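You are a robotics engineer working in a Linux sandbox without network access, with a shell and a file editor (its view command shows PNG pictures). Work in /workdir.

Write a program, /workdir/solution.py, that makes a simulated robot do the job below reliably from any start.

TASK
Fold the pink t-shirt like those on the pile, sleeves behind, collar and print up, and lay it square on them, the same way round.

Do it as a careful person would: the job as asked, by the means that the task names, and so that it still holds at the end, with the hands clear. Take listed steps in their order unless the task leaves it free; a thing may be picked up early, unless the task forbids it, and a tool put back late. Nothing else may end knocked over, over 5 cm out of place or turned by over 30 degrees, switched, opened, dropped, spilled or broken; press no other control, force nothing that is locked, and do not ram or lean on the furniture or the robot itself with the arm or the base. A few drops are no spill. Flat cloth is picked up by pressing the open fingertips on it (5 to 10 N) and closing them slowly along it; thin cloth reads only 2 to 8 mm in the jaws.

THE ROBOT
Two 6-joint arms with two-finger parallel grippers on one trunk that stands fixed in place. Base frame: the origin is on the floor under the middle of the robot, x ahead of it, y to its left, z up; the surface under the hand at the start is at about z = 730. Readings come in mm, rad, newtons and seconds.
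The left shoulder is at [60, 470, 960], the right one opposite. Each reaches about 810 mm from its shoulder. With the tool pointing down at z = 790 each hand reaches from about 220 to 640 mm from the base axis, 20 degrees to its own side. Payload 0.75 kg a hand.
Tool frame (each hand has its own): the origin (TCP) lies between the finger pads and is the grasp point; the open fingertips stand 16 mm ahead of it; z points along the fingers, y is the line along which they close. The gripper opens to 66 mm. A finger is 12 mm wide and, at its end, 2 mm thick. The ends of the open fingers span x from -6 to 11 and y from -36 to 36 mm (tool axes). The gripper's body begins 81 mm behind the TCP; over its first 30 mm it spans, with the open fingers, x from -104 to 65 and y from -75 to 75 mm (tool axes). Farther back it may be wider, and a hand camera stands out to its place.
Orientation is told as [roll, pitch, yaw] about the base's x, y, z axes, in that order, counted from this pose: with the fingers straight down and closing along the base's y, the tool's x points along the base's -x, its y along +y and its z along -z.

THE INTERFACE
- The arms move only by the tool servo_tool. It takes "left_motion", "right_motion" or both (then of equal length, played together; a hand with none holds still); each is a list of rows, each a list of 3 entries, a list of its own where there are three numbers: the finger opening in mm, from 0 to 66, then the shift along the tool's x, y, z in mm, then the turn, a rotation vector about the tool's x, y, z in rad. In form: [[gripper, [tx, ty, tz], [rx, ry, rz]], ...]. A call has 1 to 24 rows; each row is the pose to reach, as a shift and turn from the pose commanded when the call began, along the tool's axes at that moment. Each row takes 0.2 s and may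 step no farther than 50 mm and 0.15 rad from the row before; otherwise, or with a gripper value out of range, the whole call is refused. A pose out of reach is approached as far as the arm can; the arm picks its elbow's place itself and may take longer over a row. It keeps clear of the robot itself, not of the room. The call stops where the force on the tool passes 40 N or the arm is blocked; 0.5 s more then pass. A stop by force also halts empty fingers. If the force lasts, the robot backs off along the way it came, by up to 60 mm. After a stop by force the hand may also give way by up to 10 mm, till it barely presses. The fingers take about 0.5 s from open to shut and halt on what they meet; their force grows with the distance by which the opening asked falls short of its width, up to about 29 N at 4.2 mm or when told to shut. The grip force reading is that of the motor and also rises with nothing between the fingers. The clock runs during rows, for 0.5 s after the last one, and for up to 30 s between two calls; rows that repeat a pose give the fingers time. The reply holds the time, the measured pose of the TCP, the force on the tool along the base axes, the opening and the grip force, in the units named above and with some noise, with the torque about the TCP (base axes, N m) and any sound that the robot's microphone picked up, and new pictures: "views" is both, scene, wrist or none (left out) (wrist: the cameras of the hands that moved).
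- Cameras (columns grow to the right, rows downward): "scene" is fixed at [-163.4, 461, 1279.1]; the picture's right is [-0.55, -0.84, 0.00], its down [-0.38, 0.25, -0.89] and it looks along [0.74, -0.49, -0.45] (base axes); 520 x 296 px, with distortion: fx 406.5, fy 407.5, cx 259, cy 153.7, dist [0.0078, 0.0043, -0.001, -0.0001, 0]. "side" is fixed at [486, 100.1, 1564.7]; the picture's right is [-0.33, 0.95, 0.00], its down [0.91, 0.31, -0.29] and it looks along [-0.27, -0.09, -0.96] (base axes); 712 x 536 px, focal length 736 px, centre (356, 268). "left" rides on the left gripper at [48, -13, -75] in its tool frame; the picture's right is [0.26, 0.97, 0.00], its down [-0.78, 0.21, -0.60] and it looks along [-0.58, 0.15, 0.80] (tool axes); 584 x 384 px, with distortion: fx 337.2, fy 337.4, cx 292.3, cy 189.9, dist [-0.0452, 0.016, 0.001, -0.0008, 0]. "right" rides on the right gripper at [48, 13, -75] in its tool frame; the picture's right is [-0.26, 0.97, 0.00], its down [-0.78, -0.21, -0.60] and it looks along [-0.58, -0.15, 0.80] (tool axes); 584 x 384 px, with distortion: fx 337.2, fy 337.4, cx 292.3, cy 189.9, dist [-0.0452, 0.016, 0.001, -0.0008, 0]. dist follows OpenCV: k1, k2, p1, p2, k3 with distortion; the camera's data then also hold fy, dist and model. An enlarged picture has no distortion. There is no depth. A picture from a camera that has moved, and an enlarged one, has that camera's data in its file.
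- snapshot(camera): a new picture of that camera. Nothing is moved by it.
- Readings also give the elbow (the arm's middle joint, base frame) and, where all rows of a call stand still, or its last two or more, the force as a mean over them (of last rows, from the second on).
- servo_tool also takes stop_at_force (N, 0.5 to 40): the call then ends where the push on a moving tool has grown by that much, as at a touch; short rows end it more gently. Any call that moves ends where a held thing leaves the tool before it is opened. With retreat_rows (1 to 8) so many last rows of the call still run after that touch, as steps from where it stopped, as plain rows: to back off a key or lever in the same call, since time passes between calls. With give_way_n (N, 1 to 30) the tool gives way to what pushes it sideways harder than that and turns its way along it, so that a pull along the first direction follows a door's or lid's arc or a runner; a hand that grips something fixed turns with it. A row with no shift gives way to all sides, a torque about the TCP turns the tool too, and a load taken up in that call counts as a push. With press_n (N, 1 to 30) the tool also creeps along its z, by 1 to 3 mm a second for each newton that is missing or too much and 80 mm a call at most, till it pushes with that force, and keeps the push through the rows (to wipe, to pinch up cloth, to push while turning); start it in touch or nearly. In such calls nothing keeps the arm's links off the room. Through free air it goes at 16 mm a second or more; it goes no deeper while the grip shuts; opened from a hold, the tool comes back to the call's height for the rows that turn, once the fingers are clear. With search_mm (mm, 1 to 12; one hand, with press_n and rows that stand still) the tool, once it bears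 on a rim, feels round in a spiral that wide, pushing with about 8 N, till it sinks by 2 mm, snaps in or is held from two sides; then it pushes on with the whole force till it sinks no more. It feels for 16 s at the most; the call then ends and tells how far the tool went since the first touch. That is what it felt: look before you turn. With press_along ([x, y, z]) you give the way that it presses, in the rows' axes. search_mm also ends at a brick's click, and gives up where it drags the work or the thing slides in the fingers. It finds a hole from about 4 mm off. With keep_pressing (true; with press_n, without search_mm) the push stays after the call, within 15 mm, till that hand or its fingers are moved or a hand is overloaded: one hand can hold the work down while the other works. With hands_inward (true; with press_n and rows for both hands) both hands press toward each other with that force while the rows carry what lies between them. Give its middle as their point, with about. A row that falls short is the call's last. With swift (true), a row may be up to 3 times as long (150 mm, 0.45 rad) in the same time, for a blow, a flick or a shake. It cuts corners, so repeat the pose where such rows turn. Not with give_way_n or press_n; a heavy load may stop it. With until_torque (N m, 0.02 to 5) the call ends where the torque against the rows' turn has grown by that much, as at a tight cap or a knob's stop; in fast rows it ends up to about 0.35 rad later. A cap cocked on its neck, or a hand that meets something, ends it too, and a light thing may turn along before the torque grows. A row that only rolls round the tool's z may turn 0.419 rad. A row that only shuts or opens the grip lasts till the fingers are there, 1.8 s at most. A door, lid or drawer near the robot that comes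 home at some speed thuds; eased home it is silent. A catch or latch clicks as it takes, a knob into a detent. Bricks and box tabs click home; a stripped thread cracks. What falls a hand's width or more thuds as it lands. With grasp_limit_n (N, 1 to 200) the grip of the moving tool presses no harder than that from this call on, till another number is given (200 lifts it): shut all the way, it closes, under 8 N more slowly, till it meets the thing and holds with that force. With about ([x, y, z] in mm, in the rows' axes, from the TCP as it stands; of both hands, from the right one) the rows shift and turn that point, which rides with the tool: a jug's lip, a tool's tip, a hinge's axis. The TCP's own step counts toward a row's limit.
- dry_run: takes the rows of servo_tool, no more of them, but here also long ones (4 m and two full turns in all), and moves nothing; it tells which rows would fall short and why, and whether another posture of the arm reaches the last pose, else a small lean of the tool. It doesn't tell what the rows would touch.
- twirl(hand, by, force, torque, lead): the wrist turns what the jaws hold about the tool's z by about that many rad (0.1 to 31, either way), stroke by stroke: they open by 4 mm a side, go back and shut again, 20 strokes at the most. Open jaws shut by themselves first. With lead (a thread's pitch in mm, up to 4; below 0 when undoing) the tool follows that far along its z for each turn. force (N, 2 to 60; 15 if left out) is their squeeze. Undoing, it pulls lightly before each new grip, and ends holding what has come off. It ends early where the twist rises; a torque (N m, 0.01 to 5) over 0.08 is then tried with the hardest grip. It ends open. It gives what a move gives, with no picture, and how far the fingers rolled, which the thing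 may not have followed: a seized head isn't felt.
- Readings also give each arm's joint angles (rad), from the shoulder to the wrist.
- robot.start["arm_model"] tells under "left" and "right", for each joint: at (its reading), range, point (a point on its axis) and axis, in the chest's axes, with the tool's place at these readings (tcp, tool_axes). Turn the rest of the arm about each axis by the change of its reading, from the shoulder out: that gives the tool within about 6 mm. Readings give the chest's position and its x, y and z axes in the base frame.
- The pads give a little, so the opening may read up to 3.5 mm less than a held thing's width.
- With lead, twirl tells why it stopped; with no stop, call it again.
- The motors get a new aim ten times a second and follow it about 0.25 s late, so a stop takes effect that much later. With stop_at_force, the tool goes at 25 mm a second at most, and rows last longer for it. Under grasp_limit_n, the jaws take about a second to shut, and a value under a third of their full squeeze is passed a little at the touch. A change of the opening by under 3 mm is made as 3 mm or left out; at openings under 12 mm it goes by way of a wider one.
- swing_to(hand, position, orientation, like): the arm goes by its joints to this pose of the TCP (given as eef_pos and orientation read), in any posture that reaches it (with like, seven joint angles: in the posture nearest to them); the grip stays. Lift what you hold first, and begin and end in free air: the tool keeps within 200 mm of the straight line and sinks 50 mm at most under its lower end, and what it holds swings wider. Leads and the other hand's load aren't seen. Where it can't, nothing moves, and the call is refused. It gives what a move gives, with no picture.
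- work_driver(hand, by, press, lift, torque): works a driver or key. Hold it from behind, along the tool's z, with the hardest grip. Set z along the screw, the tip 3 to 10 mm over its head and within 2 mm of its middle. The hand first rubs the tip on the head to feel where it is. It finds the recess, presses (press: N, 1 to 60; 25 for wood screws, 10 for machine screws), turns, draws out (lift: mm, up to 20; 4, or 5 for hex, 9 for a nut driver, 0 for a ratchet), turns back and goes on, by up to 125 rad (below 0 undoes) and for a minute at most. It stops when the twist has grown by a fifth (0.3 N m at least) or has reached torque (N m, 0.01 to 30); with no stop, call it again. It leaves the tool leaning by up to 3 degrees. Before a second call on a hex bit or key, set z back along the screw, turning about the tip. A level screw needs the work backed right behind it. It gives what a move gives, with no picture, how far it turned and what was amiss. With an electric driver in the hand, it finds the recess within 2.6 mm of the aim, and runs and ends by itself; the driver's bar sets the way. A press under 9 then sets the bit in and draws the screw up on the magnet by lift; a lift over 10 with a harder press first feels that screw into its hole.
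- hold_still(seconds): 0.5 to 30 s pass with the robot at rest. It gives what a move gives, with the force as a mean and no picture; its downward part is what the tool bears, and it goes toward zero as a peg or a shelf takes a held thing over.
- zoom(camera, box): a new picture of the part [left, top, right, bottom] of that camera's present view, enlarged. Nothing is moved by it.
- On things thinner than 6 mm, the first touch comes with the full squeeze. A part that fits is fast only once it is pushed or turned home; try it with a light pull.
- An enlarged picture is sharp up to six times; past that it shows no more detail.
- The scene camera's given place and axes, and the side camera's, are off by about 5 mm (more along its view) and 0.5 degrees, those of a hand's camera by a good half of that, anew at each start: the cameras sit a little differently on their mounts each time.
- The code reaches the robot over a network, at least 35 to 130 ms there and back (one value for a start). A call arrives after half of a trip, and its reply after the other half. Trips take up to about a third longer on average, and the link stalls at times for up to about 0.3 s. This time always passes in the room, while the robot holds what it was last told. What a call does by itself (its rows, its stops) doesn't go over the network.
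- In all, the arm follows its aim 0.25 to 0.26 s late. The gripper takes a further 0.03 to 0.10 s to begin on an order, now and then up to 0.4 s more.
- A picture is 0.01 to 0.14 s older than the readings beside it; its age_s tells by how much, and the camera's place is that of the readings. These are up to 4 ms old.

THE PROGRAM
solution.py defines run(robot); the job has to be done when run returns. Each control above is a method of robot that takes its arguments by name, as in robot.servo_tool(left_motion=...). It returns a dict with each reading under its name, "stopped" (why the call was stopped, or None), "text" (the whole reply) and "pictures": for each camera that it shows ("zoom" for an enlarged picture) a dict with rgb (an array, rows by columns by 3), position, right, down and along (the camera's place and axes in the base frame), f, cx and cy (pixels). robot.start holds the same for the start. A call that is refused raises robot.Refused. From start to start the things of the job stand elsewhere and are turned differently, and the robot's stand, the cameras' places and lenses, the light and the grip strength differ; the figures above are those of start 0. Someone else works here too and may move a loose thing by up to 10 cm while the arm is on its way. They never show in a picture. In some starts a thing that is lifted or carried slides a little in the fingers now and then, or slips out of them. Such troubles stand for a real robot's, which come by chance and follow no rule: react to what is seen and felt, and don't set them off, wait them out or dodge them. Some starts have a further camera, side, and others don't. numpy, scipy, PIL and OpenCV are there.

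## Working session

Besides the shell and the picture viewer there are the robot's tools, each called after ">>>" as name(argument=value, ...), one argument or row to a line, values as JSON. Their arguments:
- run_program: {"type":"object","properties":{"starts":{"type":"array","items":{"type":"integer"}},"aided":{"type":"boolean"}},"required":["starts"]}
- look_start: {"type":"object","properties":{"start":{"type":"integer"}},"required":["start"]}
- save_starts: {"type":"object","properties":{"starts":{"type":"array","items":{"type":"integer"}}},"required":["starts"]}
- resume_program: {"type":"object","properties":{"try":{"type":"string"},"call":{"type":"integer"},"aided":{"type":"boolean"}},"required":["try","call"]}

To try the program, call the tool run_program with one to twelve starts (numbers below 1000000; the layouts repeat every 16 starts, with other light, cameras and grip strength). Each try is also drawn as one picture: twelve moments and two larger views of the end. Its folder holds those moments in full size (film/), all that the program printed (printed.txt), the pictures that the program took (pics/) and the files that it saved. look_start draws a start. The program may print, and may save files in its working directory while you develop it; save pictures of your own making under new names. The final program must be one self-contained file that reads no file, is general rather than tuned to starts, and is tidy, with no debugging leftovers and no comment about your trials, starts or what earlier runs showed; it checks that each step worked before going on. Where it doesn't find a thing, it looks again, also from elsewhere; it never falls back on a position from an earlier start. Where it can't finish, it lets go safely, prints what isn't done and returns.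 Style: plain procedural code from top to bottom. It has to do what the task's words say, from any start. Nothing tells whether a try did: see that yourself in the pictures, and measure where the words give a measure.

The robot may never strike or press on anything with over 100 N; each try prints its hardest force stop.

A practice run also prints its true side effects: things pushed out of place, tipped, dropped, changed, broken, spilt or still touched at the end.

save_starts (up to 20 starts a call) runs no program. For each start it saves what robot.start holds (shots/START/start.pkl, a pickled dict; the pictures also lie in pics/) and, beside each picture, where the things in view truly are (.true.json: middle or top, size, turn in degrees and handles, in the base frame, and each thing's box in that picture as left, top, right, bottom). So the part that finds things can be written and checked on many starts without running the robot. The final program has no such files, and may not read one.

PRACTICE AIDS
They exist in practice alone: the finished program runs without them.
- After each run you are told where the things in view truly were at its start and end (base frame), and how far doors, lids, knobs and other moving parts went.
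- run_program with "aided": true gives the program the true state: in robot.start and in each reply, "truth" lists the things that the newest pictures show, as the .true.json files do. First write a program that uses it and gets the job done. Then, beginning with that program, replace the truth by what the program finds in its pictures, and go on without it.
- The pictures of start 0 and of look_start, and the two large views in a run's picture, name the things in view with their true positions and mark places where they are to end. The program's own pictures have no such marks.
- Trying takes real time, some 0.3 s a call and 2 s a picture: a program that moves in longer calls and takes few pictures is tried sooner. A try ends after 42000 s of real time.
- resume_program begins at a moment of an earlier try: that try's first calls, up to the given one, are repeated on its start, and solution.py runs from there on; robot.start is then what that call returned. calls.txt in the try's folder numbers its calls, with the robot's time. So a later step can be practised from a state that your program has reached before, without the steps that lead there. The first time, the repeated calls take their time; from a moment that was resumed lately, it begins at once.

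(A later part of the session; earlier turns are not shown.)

```bash
cd /workdir; ls; ls dev; cat dev/lib1.py
```

```text
dev
pics
runs
shots
solution.py
start0
a.png
cloth.py
e1.py
e2.py
e3.py
e4.py
e5.py
jit.py
kin.py
lib0.py
lib1.py
mont.py
ov_scene.png
ov_side.png
overview.py
packet0.pkl
packet1.pkl
s1.py
s2.py
s3.py
s4.py
s5.py
t1.py
t2.py
t3.py
t4.py
util.py
import math, time
import numpy as np, cv2
from scipy.spatial.transform import Rotation as Rot
R0=np.diag([-1.,1.,-1.])
SH={'left':np.array([60,470,960.]),'right':np.array([60,-470,960.])}
UP=np.array([0,0,1.])
TZ=730.
S={'wall':700.}
BODY=np.array([(x,y,z) for x in(-28,28) for y in(-75,75) for z in(-97,-130)]+[(x,y,z) for x,z in((66,-92),(-104,-97),(-104,-135)) for y in(-22,22)]+[(x,y,-55) for x in(-18,22) for y in(-35,35)],float)
class Halt(Exception): pass
def tool(yaw=0,tilt=0,roll=0):
    a=np.stack(np.broadcast_arrays(yaw,-np.asarray(tilt),roll),-1)
    return Rot.from_euler('ZYX',a,degrees=True).as_matrix()@R0
def dot(a,b): return (a*b).sum(-1)
def strains(h,tip,R):
    z=R[...,2]; w=tip-216*z-SH[h]; r=np.hypot(w[...,0],w[...,1]); d=np.hypot(r,w[...,2]); c=np.minimum(d,604)
    e=np.arctan2(r,w[...,2]); a=e-np.arccos(np.clip((306**2+c*c-300**2)/(612*c),-1,1)); b=e+np.arccos(np.clip((300**2+c*c-306**2)/(600*c),-1,1))
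    rad=w*[1,1,0]/r[...,None]; f=rad*np.sin(b)[...,None]+UP*np.cos(b)[...,None]; side=np.cross(UP,rad)
    n=np.cross(f,z); q6=np.arctan2(np.linalg.norm(n,axis=-1),dot(f,z)); q5=np.arctan2(dot(np.cross(side,n),f),dot(side,n)); q7=np.arctan2(dot(n,R[...,0]),dot(n,R[...,1]))
    B=np.asarray(tip)[...,None,:]+np.einsum('...ij,kj->...ki',R,BODY)
    v=[d-590,(a-1.38)*400,(0.3-q6)*200,(q6-2.1)*200,(abs(q5)-1.9)*100,(abs(q7)-2.85)*200,np.minimum(192-B[...,0],848-B[...,2]).max(-1),B[...,0].max(-1)-S['wall'],TZ+15-B[...,2].min(-1)]
    return np.maximum(np.stack(v,-1),0)
def strain(h,tip,R): return strains(h,tip,R).max(-1)
def level_pose(h,tip,yaw,tilt=0,wy=1.):
    Y,T=[a.ravel() for a in np.meshgrid(np.arange(-60,61,3),np.arange(-51,52,3))]
    R=tool(yaw+Y,T); s=strain(h,np.asarray(tip,float),R); k=np.argmin(s*s+(wy*Y/30)**2+((T-tilt)/30)**2)
    return R[k],(Y[k],T[k],round(s[k],1))
LEAN=np.radians(np.stack(np.meshgrid(np.arange(-65,66,5),np.arange(-65,66,5),0,indexing='ij'),-1).reshape(-1,3))
LEANR=Rot.from_rotvec(LEAN).as_matrix(); LEAND=((LEAN[:,None]-LEAN[None])**2).sum(-1)
def lean_path(h,P,W):
    cost=np.where((LEAN**2).sum(1)<1e-9,0,1e9); back=[]
    for p,w in zip(P,W):
        c=cost[None]+LEAND*12; back.append(c.argmin(1)); cost=c.min(1)+(LEAN**2).sum(1)+strain(h,p,LEANR@w)**2/4
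    k=[cost.argmin()]
    for b in back[:0:-1]: k.append(b[k[-1]])
    L=LEAN[k[::-1]].copy()
    if len(L)>2: L[1:-1]=(L[:-2]+2*L[1:-1]+L[2:])/4
    R=Rot.from_rotvec(L).as_matrix()@W; s=strains(h,P,R)
    if s.max()>4: print('   strain',h,np.round(s.max(0)),'at',np.round(P[s.max(1).argmax()]))
    return R
def ori(rpy): return Rot.from_euler('xyz',rpy).as_matrix()@R0
def note(r): S['r']=r; return r
def rot(h): return ori(S['r'][h+'_orientation'])
def tip(h): return np.array(S['r'][h+'_eef_pos'],float)+16*rot(h)[:,2]
def force(h): return np.array(S['r'][h+'_ft_force'],float)
def init(robot):
    S['robot']=robot; note(robot.start); S['t0']=time.time()
    for h in SH:
        w=S['r'][h+'_grip_width']; S[h]=dict(p=tip(h),R=rot(h),g=min(66,w) if w>12 else 0)
def extra(r): return [l for l in r['text'].split('\n') if not l.startswith(('time_s','left_','right_','chest','left joints','right joints'))]
def show(tag):
    r=S['r']; s=f"[{tag}] t={r['time_s']:.1f} real={time.time()-S['t0']:.0f}"
    for h in SH: s+=f" | {h[0]} {np.round(tip(h))} c{np.round(S[h]['p']-tip(h))} F{np.round(force(h))} w{r[h+'_grip_width']}/{r[h+'_gripper_force']}"
    print(s.replace('. ',' ').replace('.]',']').replace('  ',' '))
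def turn(A,B): return Rot.from_matrix(A.T@B).as_rotvec()
def blend(A,B,f): return A@Rot.from_rotvec(turn(A,B)*f).as_matrix()
def play(paths,views='none',**kw):
    """paths: hand -> list of (tip,R,g)"""
    out={h:[] for h in paths}; last={h:(S[h]['p'],S[h]['R'],S[h]['g']) for h in paths}
    for row in zip(*paths.values()):
        row=dict(zip(paths,row))
        m=int(np.ceil(max(max(np.linalg.norm(row[h][0]-last[h][0])/46,np.linalg.norm(turn(last[h][1],row[h][1]))/.145,1) for h in row)))
        for h,(p,R,g) in row.items():
            out[h]+=[(last[h][0]+(p-last[h][0])*k/m,blend(last[h][1],R,k/m),g) for k in range(1,m+1)]
        last=row
    n=len(next(iter(out.values()))); size=int(np.ceil(n/np.ceil(n/24)))
    for a in range(0,n,size):
        args={}
        for h,path in out.items():
            c=S[h]
            args[h+'_motion']=[[float(g),(c['R'].T@(p-16*R[:,2]-c['p']+16*c['R'][:,2])).tolist(),turn(c['R'],R).tolist()] for p,R,g in path[a:a+size]]
        r=note(S['robot'].servo_tool(views=views if a+size>=n else 'none',**args,**kw))
        if extra(r): print('   TEXT',extra(r))
        for h,path in out.items():
            p,R,g=path[a:a+size][-1]; S[h]=dict(p=np.array(p,float),R=R,g=g)
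            if 'press_n' in kw: S[h]['p']=np.r_[p[:2],tip(h)[2]-7] if 'press_along' in kw else p+R[:,2]*((tip(h)-p)@R[:,2]+7)
        if r['stopped'] or 'out of reach' in r['text'] or any(np.linalg.norm(S[h]['p']-tip(h))>40 for h in out):
            show('HALT')
            for h in out: S[h]['p']=tip(h); S[h]['R']=rot(h)
            raise Halt()
    return r
def path(goals,step=35,lean=True,**kw):
    """goals: hand -> (list of tips, final R or None[, g])"""
    pts={h:np.vstack([S[h]['p'],np.atleast_2d(np.array(g[0],float))]) for h,g in goals.items()}
    seg=np.max([np.linalg.norm(np.diff(p,axis=0),axis=1) for p in pts.values()],0)+1e-6; s=np.r_[0,np.cumsum(seg)]
    Rs={h:(S[h]['R'] if len(g)<2 or g[1] is None else g[1]) for h,g in goals.items()}
    n=int(np.ceil(max(s[-1]/step,max(np.linalg.norm(turn(S[h]['R'],Rs[h])) for h in goals)/.14,1)))
    if n>3: d=np.r_[.5,np.ones(n-1),.5]; f=np.cumsum(d)/d.sum()
    else: f=np.arange(1,n+1)/n
    out={}
    for h,g in goals.items():
        P=np.stack([np.interp(f*s[-1],s,pts[h][:,k]) for k in range(3)],1); W=np.array([blend(S[h]['R'],Rs[h],x) for x in f])
        out[h]=list(zip(P,lean_path(h,P,W) if lean else W,[g[2] if len(g)>2 else S[h]['g']]*len(P)))
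    return play(out,**kw)
def go(step=40,lean=True,**goals): return path(goals,step,lean)
def correct(targets,gain=(.8,.8,1)):
    go(lean=False,**{h:(S[h]['p']+(np.array(t)-tip(h))*gain,) for h,t in targets.items()})
def snap(*cams): return [S['robot'].snapshot(camera=c)['pictures'][c] for c in cams]
def pink():
    return [t for t in S['r']['truth'] if 'pink' in t['name']][0]
def pshirt():
    for t in S['r'].get('truth') or []:
        if 'pink' in t['name']: print('    TRUE',{k:(np.array(v).astype(int).tolist() if k!='lies_open' else v) for k,v in t.items() if k in('centre','own_corners','neck','top_z','lies_open')})
def look(*cams):
    for c in cams or('scene','side'): note(dict(S['r'],truth=S['robot'].snapshot(camera=c).get('truth') or S['r'].get('truth')))
    pshirt()
def frame():
    t=pink(); a,b=np.array(t['own_corners'][0][:2]),np.array(t['own_corners'][1][:2])
    o=(a+b)/2; ev=(a-b)/np.linalg.norm(a-b); eu=np.array([ev[1],-ev[0]])
    return o,eu,ev
def P3(xy,z=0): return np.array([xy[0],xy[1],TZ+z],float)
def approach(gr,opening,z=0):
    go(**{h:(P3(p,z+70),R,opening) for h,(p,R) in gr.items()})
    go(step=25,lean=False,**{h:(P3(p,z+25),R,opening) for h,(p,R) in gr.items()})
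    correct({h:P3(p,z+12) for h,(p,R) in gr.items()}); show('near')
def hold(hs,gs,**kw): return play({h:[(S[h]['p'],S[h]['R'],g) for g in gs] for h in hs},**kw)
def pinch(gr,opening=24,press=6,z=0):
    approach(gr,opening,z)
    hold(gr,[opening]*3+[opening*.66,opening*.33,0,0],press_n=press); show('shut')
def let_go(hs,opening=30,up=60):
    hold(hs,[opening]*2)
    go(step=25,**{h:(S[h]['p']+UP*up,) for h in hs})
def park():
    go(left=([300,430,950],tool(-10)),right=([300,-430,950],tool(10)))
LAY=[(451,90),(463,142),(446,-35),(424,12),(428,103),(497,-88),(465,115),(463,129),(417,-122),(440,121),(424,167),(464,-64),(481,138),(499,-105),(449,-34),(453,50)]
def layout(): return int(np.argmin(np.linalg.norm(np.array(LAY)-pink()['centre'][:2],axis=1)))
```

```bash
cd /workdir; cat dev/e4.py; echo ------; cat dev/e5.py; echo -----; cat dev/mont.py; echo ----; cat dev/util.py; nproc; free -g
```

```text
def run(robot):
    init(robot); o,eu,ev=frame(); S['wall']=pink()['neck'][0]+50; yaw=np.degrees(np.arctan2(eu[1],eu[0]))
    at=lambda u,v:o+u*eu+v*ev
    A,B=at(270,130),at(100,-45)
    approach({'left':(A,level_pose('left',P3(A),yaw-45)[0]),'right':(B,level_pose('right',P3(B),yaw-20)[0])},24)
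    hold(SH,[24]*3,press_n=5); show('pressed')
    c0=at(225,0); c1=np.array([410,20.]); n=14; rows={'left':[],'right':[]}
    for k in range(1,n+1):
        Q=Rot.from_euler('z',(96-yaw)*k/n,degrees=True).as_matrix()
        for h,p in(('left',A),('right',B)):
            rows[h].append((S[h]['p']+np.r_[c0+(c1-c0)*k/n+Q[:2,:2]@(p-c0)-p,0],Q@S[h]['R'],24))
    for h in rows: print(h,np.round(strains(h,np.array([r[0] for r in rows[h]]),np.array([r[1] for r in rows[h]])).max(0)))
    play(rows,press_n=5); show('slid')
    go(**{h:(S[h]['p']+UP*80,) for h in SH}); look()
    o,eu,ev=frame(); yaw=np.degrees(np.arctan2(eu[1],eu[0]))
    F,N=at(408,-88),at(18,-88)
    pinch({'left':(F,level_pose('left',P3(F),yaw,-10)[0]),'right':(N,level_pose('right',P3(N),yaw,10)[0])},20)
    def line(x,z): return dict(left=[x,20+183,TZ+z],right=[x,20-207,TZ+z])
    def along(*w,R={}):
        go(step=35,**{h:([line(*q)[h] for q in w],R.get(h)) for h in SH})
    along((520,120)); show('lift'); look('scene')
    along((560,280),(600,370)); show('hang'); look('scene')
    along((560,300),(440,180),(320,70),(275,25),R={'left':tool(90,-10),'right':tool(90,10)}); show('low'); look('scene')
    correct(line(268,8)); show('down')
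    let_go(SH); park(); show('parked'); look()
------
def run(robot):
    init(robot); o,eu,ev=frame(); S['wall']=pink()['neck'][0]+50; yaw=np.degrees(np.arctan2(eu[1],eu[0])); L=layout()
    V={0:(26,7,[20,14,0]),1:(32,7,[26,20,14,0]),2:(40,7,[33,26,20,14,0]),3:(32,7,[0]),4:(32,10,[26,20,14,0]),5:(32,4,[26,20,14,0]),6:(50,7,[40,30,20,0]),7:(20,10,[14,0]),11:(26,10,[0]),14:(40,7,[0]),15:(26,7,[22,18,14,10,6,0]),13:(32,7,[28,24,20,16,12,0])}[L]
    print('variant',V); op,pr,gs=V
    for k,(pl,pr_,y) in enumerate((((250,130),(100,-130),0),((110,120),(250,-135),90))):
        o,eu,ev=frame(); at=lambda u,v:o+u*eu+v*ev
        A,B=at(*pl),at(*pr_)
        gr={'left':(A,level_pose('left',P3(A),yaw-y)[0]),'right':(B,level_pose('right',P3(B),yaw+y)[0])}
        approach(gr,op)
        hold(gr,[op]*5,press_n=pr,views='wrist'); show('pressed')
        hold(gr,gs,press_n=pr,views='wrist'); show('shut')
        go(**{h:(S[h]['p']+UP*55,) for h in SH}); show('lifted'); snap('left','right'); look('side')
        if k==0:
            go(**{h:(S[h]['p']-UP*35,) for h in SH}); let_go(SH,op,50); look('side')
-----
import sys,glob,os,numpy as np,cv2
from PIL import Image
# mont.py run cols width [filters...]
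run=sys.argv[1]; cols=int(sys.argv[2]); W=int(sys.argv[3]); flt=sys.argv[4:]
d=glob.glob(f'/workdir/runs/{run}*')[0]
fs=sorted(glob.glob(d+'/pics/*.png'))
def ok(f):
    b=os.path.basename(f)[:-4]; n=int(b.split('_')[0]); names=[x for x in flt if x[0].isalpha()]; rs=[x for x in flt if x[0].isdigit()]
    a=not names or any(b.endswith(x) for x in names)
    c=not rs or any(int(r.split('-')[0])<=n<=int(r.split('-')[-1]) for r in rs)
    return a and c and (n>0 or rs)
fs=[f for f in fs if ok(f)]
H=int(W*0.7); ims=[]
for f in fs:
    im=np.array(Image.open(f).convert('RGB')); s=min(W/im.shape[1],H/im.shape[0])
    im=cv2.resize(im,None,fx=s,fy=s,interpolation=cv2.INTER_AREA if s<1 else cv2.INTER_CUBIC)[:H,:W]
    c=np.zeros((H,W,3),np.uint8); c[:im.shape[0],:im.shape[1]]=im
    cv2.putText(c,os.path.basename(f)[:-4],(3,14),0,0.5,(255,255,0),1); ims.append(c)
while len(ims)%cols: ims.append(np.zeros((H,W,3),np.uint8))
Image.fromarray(np.vstack([np.hstack(ims[i:i+cols]) for i in range(0,len(ims),cols)])).save('/workdir/dev/a.png')
print(len(fs))
----
import pickle,json,numpy as np,cv2
from PIL import Image
def project(p,P):
    d=np.asarray(P,float)-np.asarray(p['position'])
    z=d@np.asarray(p['along']); x=d@np.asarray(p['right'])/z; y=d@np.asarray(p['down'])/z
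    if 'dist' in p and p['dist'] is not None:
        k1,k2,p1,p2,k3=p['dist']; r2=np.minimum(x*x+y*y,3); g=1+k1*r2+k2*r2*r2+k3*r2**3
        x,y=x*g+2*p1*x*y+p2*(r2+2*x*x),y*g+p1*(r2+2*y*y)+2*p2*x*y
    u=p['f']*x+p['cx']; v=p.get('fy',p['f'])*y+p['cy']
    u=np.where(z>1,u,-1e4)
    return np.stack([u,v],-1)
def topview(p,z=732,xr=(100,850),yr=(-900,600),s=1.0):
    xs=np.arange(xr[1],xr[0],-s); ys=np.arange(yr[1],yr[0],-s)
    X,Y=np.meshgrid(xs,ys,indexing='ij')
    uv=project(p,np.stack([X,Y,np.full_like(X,z)],-1)).astype(np.float32)
    return cv2.remap(p['rgb'],uv[...,0],uv[...,1],cv2.INTER_LINEAR)
def grid(im,xr,yr,s,step=100):
    im=im.copy()
    for x in range(int(np.ceil(xr[0]/step)*step),int(xr[1]),step):
        r=int((xr[1]-x)/s); cv2.line(im,(0,r),(im.shape[1],r),(0,0,255),1); cv2.putText(im,str(x),(2,r-2),0,0.4,(0,0,255))
    for y in range(int(np.ceil(yr[0]/step)*step),int(yr[1]),step):
        c=int((yr[1]-y)/s); cv2.line(im,(c,0),(c,im.shape[0]),(0,0,255),1); cv2.putText(im,str(y),(c+2,12),0,0.4,(0,0,255))
    return im
def shot(i): return pickle.load(open(f'/workdir/shots/{i}/start.pkl','rb'))
def loadpic(path):
    p=json.load(open(path.replace('.png','.json'))); p['rgb']=np.array(Image.open(path).convert('RGB')); return p
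2
               total        used        free      shared  buff/cache   available
Mem:               3           0           3           0           0           3
Swap:              0           0           0
```

```bash
cd /workdir; cat dev/cloth.py; echo ------; cat dev/s4.py
```

```text
import numpy as np, cv2, copy
from scipy.spatial import Delaunay, cKDTree
from scipy.spatial.transform import Rotation as Rot
from PIL import Image
from jit import jit
HALF=[(0,166.5),(262,167),(249,204),(340,258),(409,141),(438,68),(449,55),(437,28),(434,0)]
OUT=np.array(HALF+[(u,-v) for u,v in HALF[-2::-1]],float)
R0=np.diag([-1.,1.,-1.])
def tool(yaw=0,tilt=0,roll=0):
    return Rot.from_euler('ZYX',[yaw,-tilt,roll],degrees=True).as_matrix()@R0
def mesh(h,seed):
    rs=np.random.RandomState(seed); P=[]
    for a,b in zip(OUT,np.roll(OUT,-1,0)):
        n=max(1,round(np.linalg.norm(b-a)/h)); P+=[a+(b-a)*k/n for k in range(n)]
    nb=len(P); con=OUT.astype(np.float32); ins=lambda p:cv2.pointPolygonTest(con,(float(p[0]),float(p[1])),True)
    for i,u in enumerate(np.arange(0,460,h*.866)):
        for v in np.arange(-20,21)*h+(i%2)*h/2:
            p=np.array([u,v])+rs.randn(2)*h*.08
            if ins(p)>h*.55: P.append(p)
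    P=np.array(P); T=Delaunay(P).simplices
    a,b=P[T[:,1]]-P[T[:,0]],P[T[:,2]]-P[T[:,0]]; A=(a[:,0]*b[:,1]-a[:,1]*b[:,0])/2
    k=np.array([ins(P[t].mean(0))>.5 for t in T])&(abs(A)>1); T,A=T[k],A[k]; T[A<0]=T[A<0][:,::-1]
    return P,T.astype(np.int64),abs(A)
@jit
def substeps(ns:'i',dt:'f',n:'i',X:'V',Xp:'V',Vv:'V',W:'F',K:'V',ne:'i',E:'I',EL:'F',EA:'F',nh:'i',H:'I',HK:'F',HD:'F',nc:'i',CC:'I',CS:'F',ng:'i',GI:'I',GB:'F',G0:'V',G1:'V',nq:'i',Q0:'V',Q1:'V',QR:'F',damp:'f',th:'f',mu:'f',muc:'f',mup:'f'):
    ez=K[0]; pc=K[1]; pu=K[2]; pv=K[3]; ph=K[4]; tb=K[5]
    for s in range(ns):
        fr=(s+1.0)/ns
        for i in range(n):
            Xp[i]=X[i]; X[i]+=(Vv[i]*(1.0-damp*dt)-ez*(9810.0*dt))*dt
        for h in range(nh):
            a=H[4*h]; b=H[4*h+1]; c=H[4*h+2]; d=H[4*h+3]
            ka=HK[4*h]; kb=HK[4*h+1]; kc=HK[4*h+2]; kd=HK[4*h+3]
            q=(X[a]*ka+X[b]*kb+X[c]*kc+X[d]*kd)*HD[h]
            X[a]-=q*(ka*W[a]); X[b]-=q*(kb*W[b]); X[c]-=q*(kc*W[c]); X[d]-=q*(kd*W[d])
        for e in range(ne):
            a=E[2*e]; b=E[2*e+1]; q=X[a]-X[b]; l=sqrt(dot(q,q))+1e-9
            q=q*((l-EL[e])*EA[e]/l); X[a]-=q*W[a]; X[b]+=q*W[b]
        for k in range(nc):
            p=CC[4*k]; a=CC[4*k+1]; b=CC[4*k+2]; c=CC[4*k+3]
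            xa=X[a]; e1=X[b]-xa; e2=X[c]-xa; r=X[p]-xa; N=cross(e1,e2); n2=dot(N,N)+1e-9; dn=dot(r,N)*CS[k]
            if dn>0.0 and dn*dn>th*th*n2: continue
            b1=dot(cross(r,e2),N)/n2; b2=dot(cross(e1,r),N)/n2; b0=1.0-b1-b2
            if b1<-0.08 or b2<-0.08 or b0<-0.08:
                if dn<0.0: CS[k]=-CS[k]
                continue
            l=1.0/sqrt(n2); N=N*(l*CS[k]); pen=min(th-dn*l,0.25)
            rel=X[p]-Xp[p]-(xa-Xp[a])*b0-(X[b]-Xp[b])*b1-(X[c]-Xp[c])*b2
            rel=rel-N*dot(rel,N); l=sqrt(dot(rel,rel))+1e-12
            q=(N*pen-rel*min(1.0,muc*pen/l))/(W[p]+W[a]*b0*b0+W[b]*b1*b1+W[c]*b2*b2)
            X[p]+=q*W[p]; X[a]-=q*(W[a]*b0); X[b]-=q*(W[b]*b1); X[c]-=q*(W[c]*b2)
        for k in range(nq):
            xa=Q0[k]+(Q1[k]-Q0[k])*fr; rr=QR[k]
            for i in range(n):
                r=X[i]-xa; l=dot(r,r)
                if l<rr*rr:
                    l=sqrt(l)+1e-9; X[i]+=r*(min(rr-l,0.5)/l)
        for g in range(ng):
            a=GI[3*g]; b=GI[3*g+1]; c=GI[3*g+2]; b0=GB[3*g]; b1=GB[3*g+1]; b2=GB[3*g+2]
            q=(G0[g]+(G1[g]-G0[g])*fr-X[a]*b0-X[b]*b1-X[c]*b2)/(b0*b0+b1*b1+b2*b2)
            X[a]+=q*b0; X[b]+=q*b1; X[c]+=q*b2
        for i in range(n):
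            xa=X[i]; pen=th*0.5-cz(xa); N=ez; m=mu
            if cx(xa)<cx(tb) or cx(xa)>cy(tb) or pen>6.0: pen=-1.0
            r=xa-pc; du=dot(r,pu); dv=dot(r,pv)
            if abs(du)<cx(ph)+16.0 and abs(dv)<cy(ph)+16.0 and cz(xa)<cz(ph)+16.0:
                r=pu*(du-max(min(du,cx(ph)),-cx(ph)))+pv*(dv-max(min(dv,cy(ph)),-cy(ph)))+ez*max(cz(xa)-cz(ph),0.0)
                l=sqrt(dot(r,r))+1e-9
                if 14.0-l>pen:
                    pen=14.0-l; N=r/l; m=mup
            if pen>0.0:
                rel=xa-Xp[i]; rel=rel-N*dot(rel,N); l=sqrt(dot(rel,rel))+1e-12
                xa=xa+N*pen-rel*min(1.0,m*pen/l); X[i]=xa
            Vv[i]=(xa-Xp[i])/dt
    return 0
@jit
def cands(m:'i',I:'I',J:'I',X:'V',T:'I',U:'V',CC:'I',CS:'F',rad:'f',near:'f'):
    o=0
    for k in range(m):
        p=I[k]; t=J[k]; a=T[3*t]; b=T[3*t+1]; c=T[3*t+2]
        if p==a or p==b or p==c: continue
        r=U[p]-(U[a]+U[b]+U[c])/3.0
        if dot(r,r)<near*near: continue
        xa=X[a]; e1=X[b]-xa; e2=X[c]-xa; r=X[p]-xa; N=cross(e1,e2); n2=dot(N,N)+1e-9; dn=dot(r,N)
        if dn*dn>rad*rad*n2: continue
        b1=dot(cross(r,e2),N)/n2; b2=dot(cross(e1,r),N)/n2
        if b1<-0.4 or b2<-0.4 or b1+b2>1.4: continue
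        CC[4*o]=p; CC[4*o+1]=a; CC[4*o+2]=b; CC[4*o+3]=c; CS[o]=1.0
        if dn<0.0: CS[o]=-1.0
        o+=1
    return o
@jit
def raster(nt:'i',T:'I',P:'V',A:'V',w:'i',h:'i',Z:'F',O:'V',ID:'I'):
    for t in range(nt):
        a=P[T[3*t]]; b=P[T[3*t+1]]; c=P[T[3*t+2]]; lo=min(min(a,b),c); hi=max(max(a,b),c)
        e1=b-a; e2=c-a; d=cx(e1)*cy(e2)-cy(e1)*cx(e2)
        if abs(d)<1e-6: continue
        for y in range(int(max(cy(lo),0.0)),int(min(cy(hi)+1.0,h))):
            for x in range(int(max(cx(lo),0.0)),int(min(cx(hi)+1.0,w))):
                px=x-cx(a); py=y-cy(a); b1=(px*cy(e2)-py*cx(e2))/d; b2=(cx(e1)*py-cy(e1)*px)/d
                if b1<0.0 or b2<0.0 or b1+b2>1.0: continue
                z=cz(a+e1*b1+e2*b2); k=y*w+x
                if z<Z[k]:
                    Z[k]=z; O[k]=A[T[3*t]]*(1.0-b1-b2)+A[T[3*t+1]]*b1+A[T[3*t+2]]*b2; ID[k]=t
    return 0
def v4(a):
    a=np.atleast_2d(np.asarray(a,float)); o=np.zeros((len(a),4)); o[:,:a.shape[1]]=a; return o
class Sim:
    """z=0 is the table"""
    def __init__(s,o=(220,0),ang=0,h=14,c=16,mu=.5,muc=.5,mup=.7,th=3.,soft=1e-5,damp=4,seed=0,dt=5e-4,table=(-1e4,1e4)):
        s.__dict__.update(locals()); del s.__dict__['s']
        U,T,A=mesh(h,seed); s.U,s.T=U,T; n=s.n=len(U); M=np.zeros(n); np.add.at(M,T,A[:,None]/3); s.M=M; s.W=1/M
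        ed={}
        for t,tr in enumerate(T):
            for k in range(3): ed.setdefault(tuple(sorted((tr[k],tr[(k+1)%3]))),[]).append((tr[(k+2)%3],t))
        rs=np.random.RandomState(1); keys=list(ed); rs.shuffle(keys)
        s.E=np.array(keys,np.int64); s.EL=np.linalg.norm(U[s.E[:,0]]-U[s.E[:,1]],axis=1)
        s.EA=1/(s.W[s.E].sum(1)+soft*1e-4/dt**2)
        def cot(a,b): return a@b/abs(a[0]*b[1]-a[1]*b[0])
        H,HK,HS=[],[],[]
        for a,b in keys:
            if len(ed[a,b])==2:
                (p,t0),(q,t1)=ed[a,b]; e=U[b]-U[a]
                c1,c2,c3,c4=cot(e,U[p]-U[a]),cot(e,U[q]-U[a]),cot(-e,U[p]-U[b]),cot(-e,U[q]-U[b])
                H.append((a,b,p,q)); HK.append((c3+c4,c1+c2,-c1-c3,-c2-c4)); HS.append(c**3*9810/(A[t0]+A[t1]))
        s.H=np.array(H,np.int64); s.HK=np.array(HK); s.HD=1/((s.HK**2*s.W[s.H]).sum(1)+1/(np.array(HS)*dt*dt))
        a=np.radians(ang); s.X=v4(np.c_[U@np.array([[np.cos(a),np.sin(a)],[-np.sin(a),np.cos(a)]])+o,np.full(n,th/2)])
        s.V=np.zeros((n,4)); s.U4=v4(U); s.hand={}; s.t=0; s.pile=None; s.frames=[]
    def copy(s): f=s.frames; s.frames=[]; c=copy.deepcopy(s); s.frames=f; return c
    def targets(s):
        G=[];Q=[];QR=[]
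        for h in s.hand.values():
            for side,dx,dz in h['loc']: G.append(h['p']+h['R']@[dx,side*(h['g']/2+1.5+dz),0])
            for side in(-1,1):
                for back,r in((22,7),(34,10),(50,13),(70,16)): Q.append(h['p']+h['R']@[0,side*(h['g']/2+r),-back]); QR.append(r+2.)
        return v4(G) if G else np.zeros((1,4)),v4(Q) if Q else np.zeros((1,4)),np.array(QR or[0.])
    def run(s,T,goals={}):
        k=max(1,round(T/.01)); st={h:dict(s.hand[h]) for h in goals}
        w={h:Rot.from_matrix(st[h]['R'].T@goals[h][1]).as_rotvec() for h in goals}
        K=v4([[0,0,1],[1e5,0,0],[1,0,0],[0,1,0],[1,1,1],[*s.table,0]])
        if s.pile is not None:
            a=np.radians(s.pile[2]); K[1,:2]=s.pile[:2]; K[2,:2]=np.cos(a),np.sin(a); K[3,:2]=-np.sin(a),np.cos(a); K[4,:3]=100,78,29
        GI=np.array(sum([h['tri'] for h in s.hand.values()],[]) or[[0,0,0]],np.int64); GB=np.array(sum([h['bar'] for h in s.hand.values()],[]) or[[0.,0,0]])
        ng=sum(len(h['tri']) for h in s.hand.values()); Xp=s.X.copy(); G0,Q0,QR=s.targets()
        for i in range(k):
            f=(i+1)/k
            for h,(p,R,g) in goals.items():
                s.hand[h].update(p=st[h]['p']+(p-st[h]['p'])*f,R=st[h]['R']@Rot.from_rotvec(w[h]*f).as_matrix(),g=st[h]['g']+(g-st[h]['g'])*f)
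            G1,Q1,QR=s.targets()
            m=cKDTree(s.X[:,:3]).sparse_distance_matrix(cKDTree(s.X[s.T,:3].mean(1)),s.h*1.05,output_type='ndarray')
            CC=np.empty((len(m)+1,4),np.int64); CS=np.empty(len(m)+1)
            nc=cands(len(m),np.ascontiguousarray(m['i']),np.ascontiguousarray(m['j']),s.X,s.T,s.U4,CC,CS,s.th+6,s.h*1.0)
            substeps(round(.01/s.dt),s.dt,s.n,s.X,Xp,s.V,s.W,K,len(s.E),s.E,s.EL,s.EA,len(s.H),s.H,s.HK,s.HD,nc,CC,CS,ng,GI,GB,G0,G1,len(Q1) if s.hand else 0,Q0,Q1,QR,s.damp,s.th,s.mu,s.muc,s.mup)
            G0,Q0=G1,Q1
        s.t+=T
    def under(s,xy):
        a,b,c=(s.X[s.T[:,k],:3] for k in range(3)); e1,e2,r=b-a,c-a,np.asarray(xy)[:2]-a[:,:2]
        d=e1[:,0]*e2[:,1]-e1[:,1]*e2[:,0]+1e-9; b1=(r[:,0]*e2[:,1]-r[:,1]*e2[:,0])/d; b2=(e1[:,0]*r[:,1]-e1[:,1]*r[:,0])/d
        k=np.where((b1>=0)&(b2>=0)&(b1+b2<=1))[0]; z=a[k,2]+b1[k]*e1[k,2]+b2[k]*e2[k,2]
        return [(k[i],[1-b1[k[i]]-b2[k[i]],b1[k[i]],b2[k[i]]],z[i]) for i in np.argsort(-z)]
    def at(s,u,v):
        X=s.X; s.X=s.U4; r=s.under((u,v)); s.X=X
        if not r: return X[np.argmin(((s.U-(u,v))**2).sum(1)),:3].copy()
        return np.array(r[0][1])@X[s.T[r[0][0]],:3]
    def pinch(s,opening=24,layers=9,z=0,**hands):
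        for n,(xy,R) in hands.items():
            p=np.array([xy[0],xy[1],z+4.]); h=dict(p=p,R=R,g=float(opening),loc=[],tri=[],bar=[])
            for side in(-1,1):
                for dx in(-4,4):
                    L=s.under(p+R@[dx,side*(opening/2+1.5),0])
                    for i,(t,b,zz) in enumerate(L[:layers]):
                        h['loc'].append((side,dx,(min(len(L),layers)-1-i)*s.th*.8)); h['tri'].append(list(s.T[t])); h['bar'].append(b)
            s.hand[n]=h; d=np.linalg.norm(s.X[:,:2]-p[:2],axis=1); s.X[:,2]+=1.2*np.exp(-(d/(opening*.45))**2)
        s.run(.1); s.run(.6,{n:(s.hand[n]['p']+[0,0,3],s.hand[n]['R'],0.) for n in hands})
    def move(s,speed=150,**goals):
        G={};T=.05
        for n,g in goals.items():
            h=s.hand[n]; p,R=(g if isinstance(g,tuple) else (g,h['R'])); G[n]=(np.array(p,float),R,h['g'])
            T=max(T,np.linalg.norm(G[n][0]-h['p'])/speed,Rot.from_matrix(h['R'].T@R).magnitude()/.7)
        s.run(T,G)
    def by(s,d,speed=150): s.move(speed,**{n:h['p']+d for n,h in s.hand.items()})
    def release(s,*names):
        for n in names or list(s.hand): del s.hand[n]
        s.run(.6)
    def view(s,az=0,el=90,c=None,size=320,span=640):
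        c=np.array(c if c is not None else (s.X[:,:3].min(0)+s.X[:,:3].max(0))/2); a,e=np.radians(az),np.radians(el)
        al=np.array([np.cos(a)*np.cos(e),np.sin(a)*np.cos(e),-np.sin(e)]); ri=np.array([np.sin(a),-np.cos(a),0]); dn=np.cross(al,ri)
        pr=lambda P:np.stack([(P-c)@ri*size/span+size/2,(P-c)@dn*size/span+size/2,(P-c)@al],-1)
        Z=np.full(size*size,1e9); O=np.zeros((size*size,4)); ID=np.full(size*size,-1,np.int64); P=v4(pr(s.X[:,:3]))
        raster(len(s.T),s.T,P,s.U4,size,size,Z,O,ID)
        N=np.cross(s.X[s.T[:,1],:3]-s.X[s.T[:,0],:3],s.X[s.T[:,2],:3]-s.X[s.T[:,0],:3]); N/=np.linalg.norm(N,axis=1)[:,None]+1e-9
        front=(N@al<0)[ID]; li=-al+.6*ri-.4*dn; li/=np.linalg.norm(li); sh=(.35+.7*abs(N@li))[ID]; u,v=O[:,0],O[:,1]
        col=np.where(front[:,None],[235,140,130],[130,150,235]).astype(float)
        col[front&((u-290)**2+v*v<54**2)]=250; col[front&(((u-445)/72)**2+(v/58)**2<1)]*=.75; col[abs(v)>167]*=[.85,1.15,.6]; col[u<13]*=.8
        col[(abs(abs(v)-92)<1)|(abs(u-224)<1)]*=.75
        im=np.full((size,size,3),225,np.uint8)
        for k in np.arange(-1000,1001,100):
            for A,B in(([k,-1000,0],[k,1000,0]),([-1000,k,0],[1000,k,0])): cv2.line(im,*[tuple(int(q) for q in pr(np.array(p))[:2]) for p in(A,B)],(200,200,200),1)
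        if s.pile is not None:
            a=np.radians(s.pile[2]); q=np.array([[114,92],[114,-92],[-114,-92],[-114,92]])@np.array([[np.cos(a),np.sin(a)],[-np.sin(a),np.cos(a)]])+s.pile[:2]
            for z,cl in((0,(200,170,60)),(21,(200,170,60)),(42,(110,190,160))): cv2.fillPoly(im,[pr(np.c_[q,np.full(4,z)])[:,:2].astype(np.int32)],cl)
        im=im.reshape(-1,3); im[ID>=0]=np.clip(col*sh[:,None],0,255)[ID>=0]; im=im.reshape(size,size,3)
        Zi=np.minimum(Z.reshape(size,size),1e4); im[(abs(np.diff(Zi,axis=0,prepend=Zi[:1]))+abs(np.diff(Zi,axis=1,prepend=Zi[:,:1])))>4*span/size]//=2
        for h in s.hand.values(): cv2.line(im,*[tuple(int(q) for q in pr(p)[:2]) for p in(h['p'],h['p']-60*h['R'][:,2])],(0,0,0),2)
        return im
    def shot(s,name='',views=((0,90),(40,25)),**k):
        im=np.vstack([s.view(*v,**k) for v in views]); cv2.putText(im,name,(3,14),0,.45,(0,0,0)); s.frames.append(im)
def save(frames,cols=6,path='/workdir/dev/a.png'):
    f=list(frames); cols=min(cols,len(f))
    while len(f)%cols: f.append(f[0]*0)
    Image.fromarray(np.vstack([np.hstack(f[i:i+cols]) for i in range(0,len(f),cols)])).save(path)
def press(s,opening=24,layers=9,**hands):
    for n,(xy,R) in hands.items():
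        p=np.array([xy[0],xy[1],s.th/2]); h=dict(p=p,R=R,g=float(opening),loc=[],tri=[],bar=[])
        for side in(-1,1):
            for dx in(-4,4):
                for t,b,zz in s.under(p+R@[dx,side*(opening/2+1.5),0])[:layers]:
                    h['loc'].append((side,dx,0)); h['tri'].append(list(s.T[t])); h['bar'].append(b)
        s.hand[n]=h
def rigid(s,c,ang,d=(0,0),n=6,speed=150):
    for k in range(n):
        Q=Rot.from_euler('z',ang/n,degrees=True).as_matrix(); cc=np.r_[c,0]+np.r_[d,0]*k/n
        s.move(speed,**{q:(cc+Q@(h['p']-cc)+np.r_[d,0]/n,Q@h['R']) for q,h in s.hand.items()})
------
from cloth import *
import sys,pickle
Z=np.array([0,0,1.])
def flipfold(s,sg,v=88,op=16):
    A,B=s.at(412,sg*v),s.at(15,sg*v); d=(A-B)[:2]; yaw=np.degrees(np.arctan2(d[1],d[0])); d/=np.linalg.norm(d); n=sg*np.array([-d[1],d[0],0])
    s.pinch(op,a=(A,tool(yaw)),b=(B,tool(yaw)))
    s.by(370*Z-150*n); s.run(.3); s.shot('up')
    s.by(-200*Z-220*n); s.shot()
    s.by(-165*Z-190*n); s.release(); s.shot('done')
def arc(s,ends,h,n=8,rot=None):
    st={k:(s.hand[k]['p'].copy(),s.hand[k]['R']) for k in ends}
    for i in range(1,n+1):
        f=(1-np.cos(np.pi*i/n))/2
        s.move(**{k:(st[k][0]+(ends[k]-st[k][0])*f+Z*h[k]*np.sin(np.pi*i/n),st[k][1]) for k in ends})
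def over(s,sg,v=96):
    P={'a':(335,238),'b':(14,152)}; g={};e={};h={}
    for k,(u,w) in P.items():
        g[k]=(s.at(u,sg*w),tool(90)); e[k]=s.at(u,sg*(2*v-w+6))+Z*12; h[k]=(w-v)*.8
    s.pinch(16,**g); arc(s,e,h); s.release(); s.shot('over')
def half(s):
    g={};e={};h={}
    for k,sg in(('a',1),('b',-1)):
        g[k]=(s.at(410,sg*68),tool(0)); e[k]=s.at(48,sg*68)+Z*20; h[k]=140
    s.pinch(20,**g); arc(s,e,h); s.release(); s.shot('half'); s.shot('',views=((0,-90),(90,5)))
if __name__=='__main__':
    fr=[]
    for seed,c in ((0,19),(1,24)):
        s=Sim(c=c,soft=3e-5,seed=seed)
        flipfold(s,1); over(s,-1); half(s); fr+=s.frames; s.frames=[]
        pickle.dump(s,open(f'packet{seed}.pkl','wb'))
    save(fr,6)
```

View /workdir/start0/pics/000_side.png

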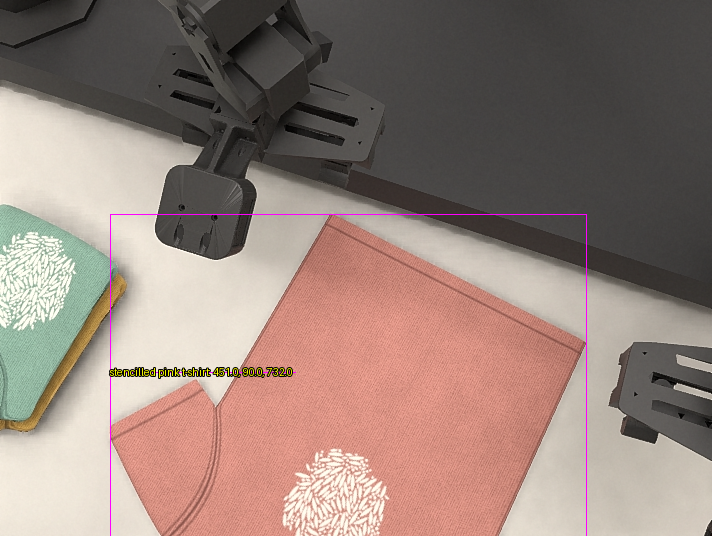

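```bash
cd /workdir; ls runs; ls runs/008_start0 runs/008_start0/pics; cat runs/008_start0/calls.txt | head -40; cat shots/0/pics/000_side.true.json 2>/dev/null || ls shots/0/pics
```

```text
003_start2
004_start2
004_start3
005_start9
006_start14
006_start2
006_start3
006_start4
007_start14
007_start2
008_start0
008_start1
008_start11
008_start13
008_start14
008_start15
008_start2
008_start3
008_start4
008_start5
008_start6
008_start7
runs/008_start0:
calls.txt
film
film.png
pics
printed.txt
solution.py

runs/008_start0/pics:
000_left.json
000_left.png
000_right.json
000_right.png
000_scene.json
000_scene.png
000_side.json
000_side.png
004_left.json
004_left.png
004_right.json
004_right.png
006_left.json
006_left.png
006_right.json
006_right.png
009_left.json
009_left.png
010_right.json
010_right.png
011_side.json
011_side.png
015_side.json
015_side.png
020_left.json
020_left.png
020_right.json
020_right.png
021_left.json
021_left.png
021_right.json
021_right.png
024_left.json
024_left.png
025_right.json
025_right.png
026_side.json
026_side.png
1 2.4 s servo_tool
2 3.4 s servo_tool
3 4.4 s servo_tool
4 5.9 s servo_tool
5 12.7 s servo_tool
6 13.7 s servo_tool
7 13.7 s snapshot
8 13.8 s snapshot
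9 13.9 s snapshot
10 14.6 s servo_tool
11 15.8 s servo_tool
12 17.0 s servo_tool
13 17.0 s snapshot
14 20.3 s servo_tool
15 21.2 s servo_tool
16 22.0 s servo_tool
17 23.6 s servo_tool
18 30.1 s servo_tool
19 31.6 s servo_tool
20 31.7 s snapshot
21 31.7 s snapshot
22 31.8 s snapshot
{"time_s": 0.0, "things": [{"name": "stencilled pink t-shirt", "centre": [451.0, 90.0, 732.0], "corners": [[196.0, -38.0, 732.0], [525.0, -177.0, 733.0], [604.0, 321.0, 733.0], [248.0, 291.0, 732.0]], "top_z": 739.0, "own_corners": [[248.0, 291.0, 732.0], [196.0, -38.0, 732.0], [525.0, -177.0, 733.0], [604.0, 321.0, 733.0]], "lies_open": 1.0, "neck": [651.0, 58.0, 732.0], "box": [110, 214, 586, 536]}]}
```

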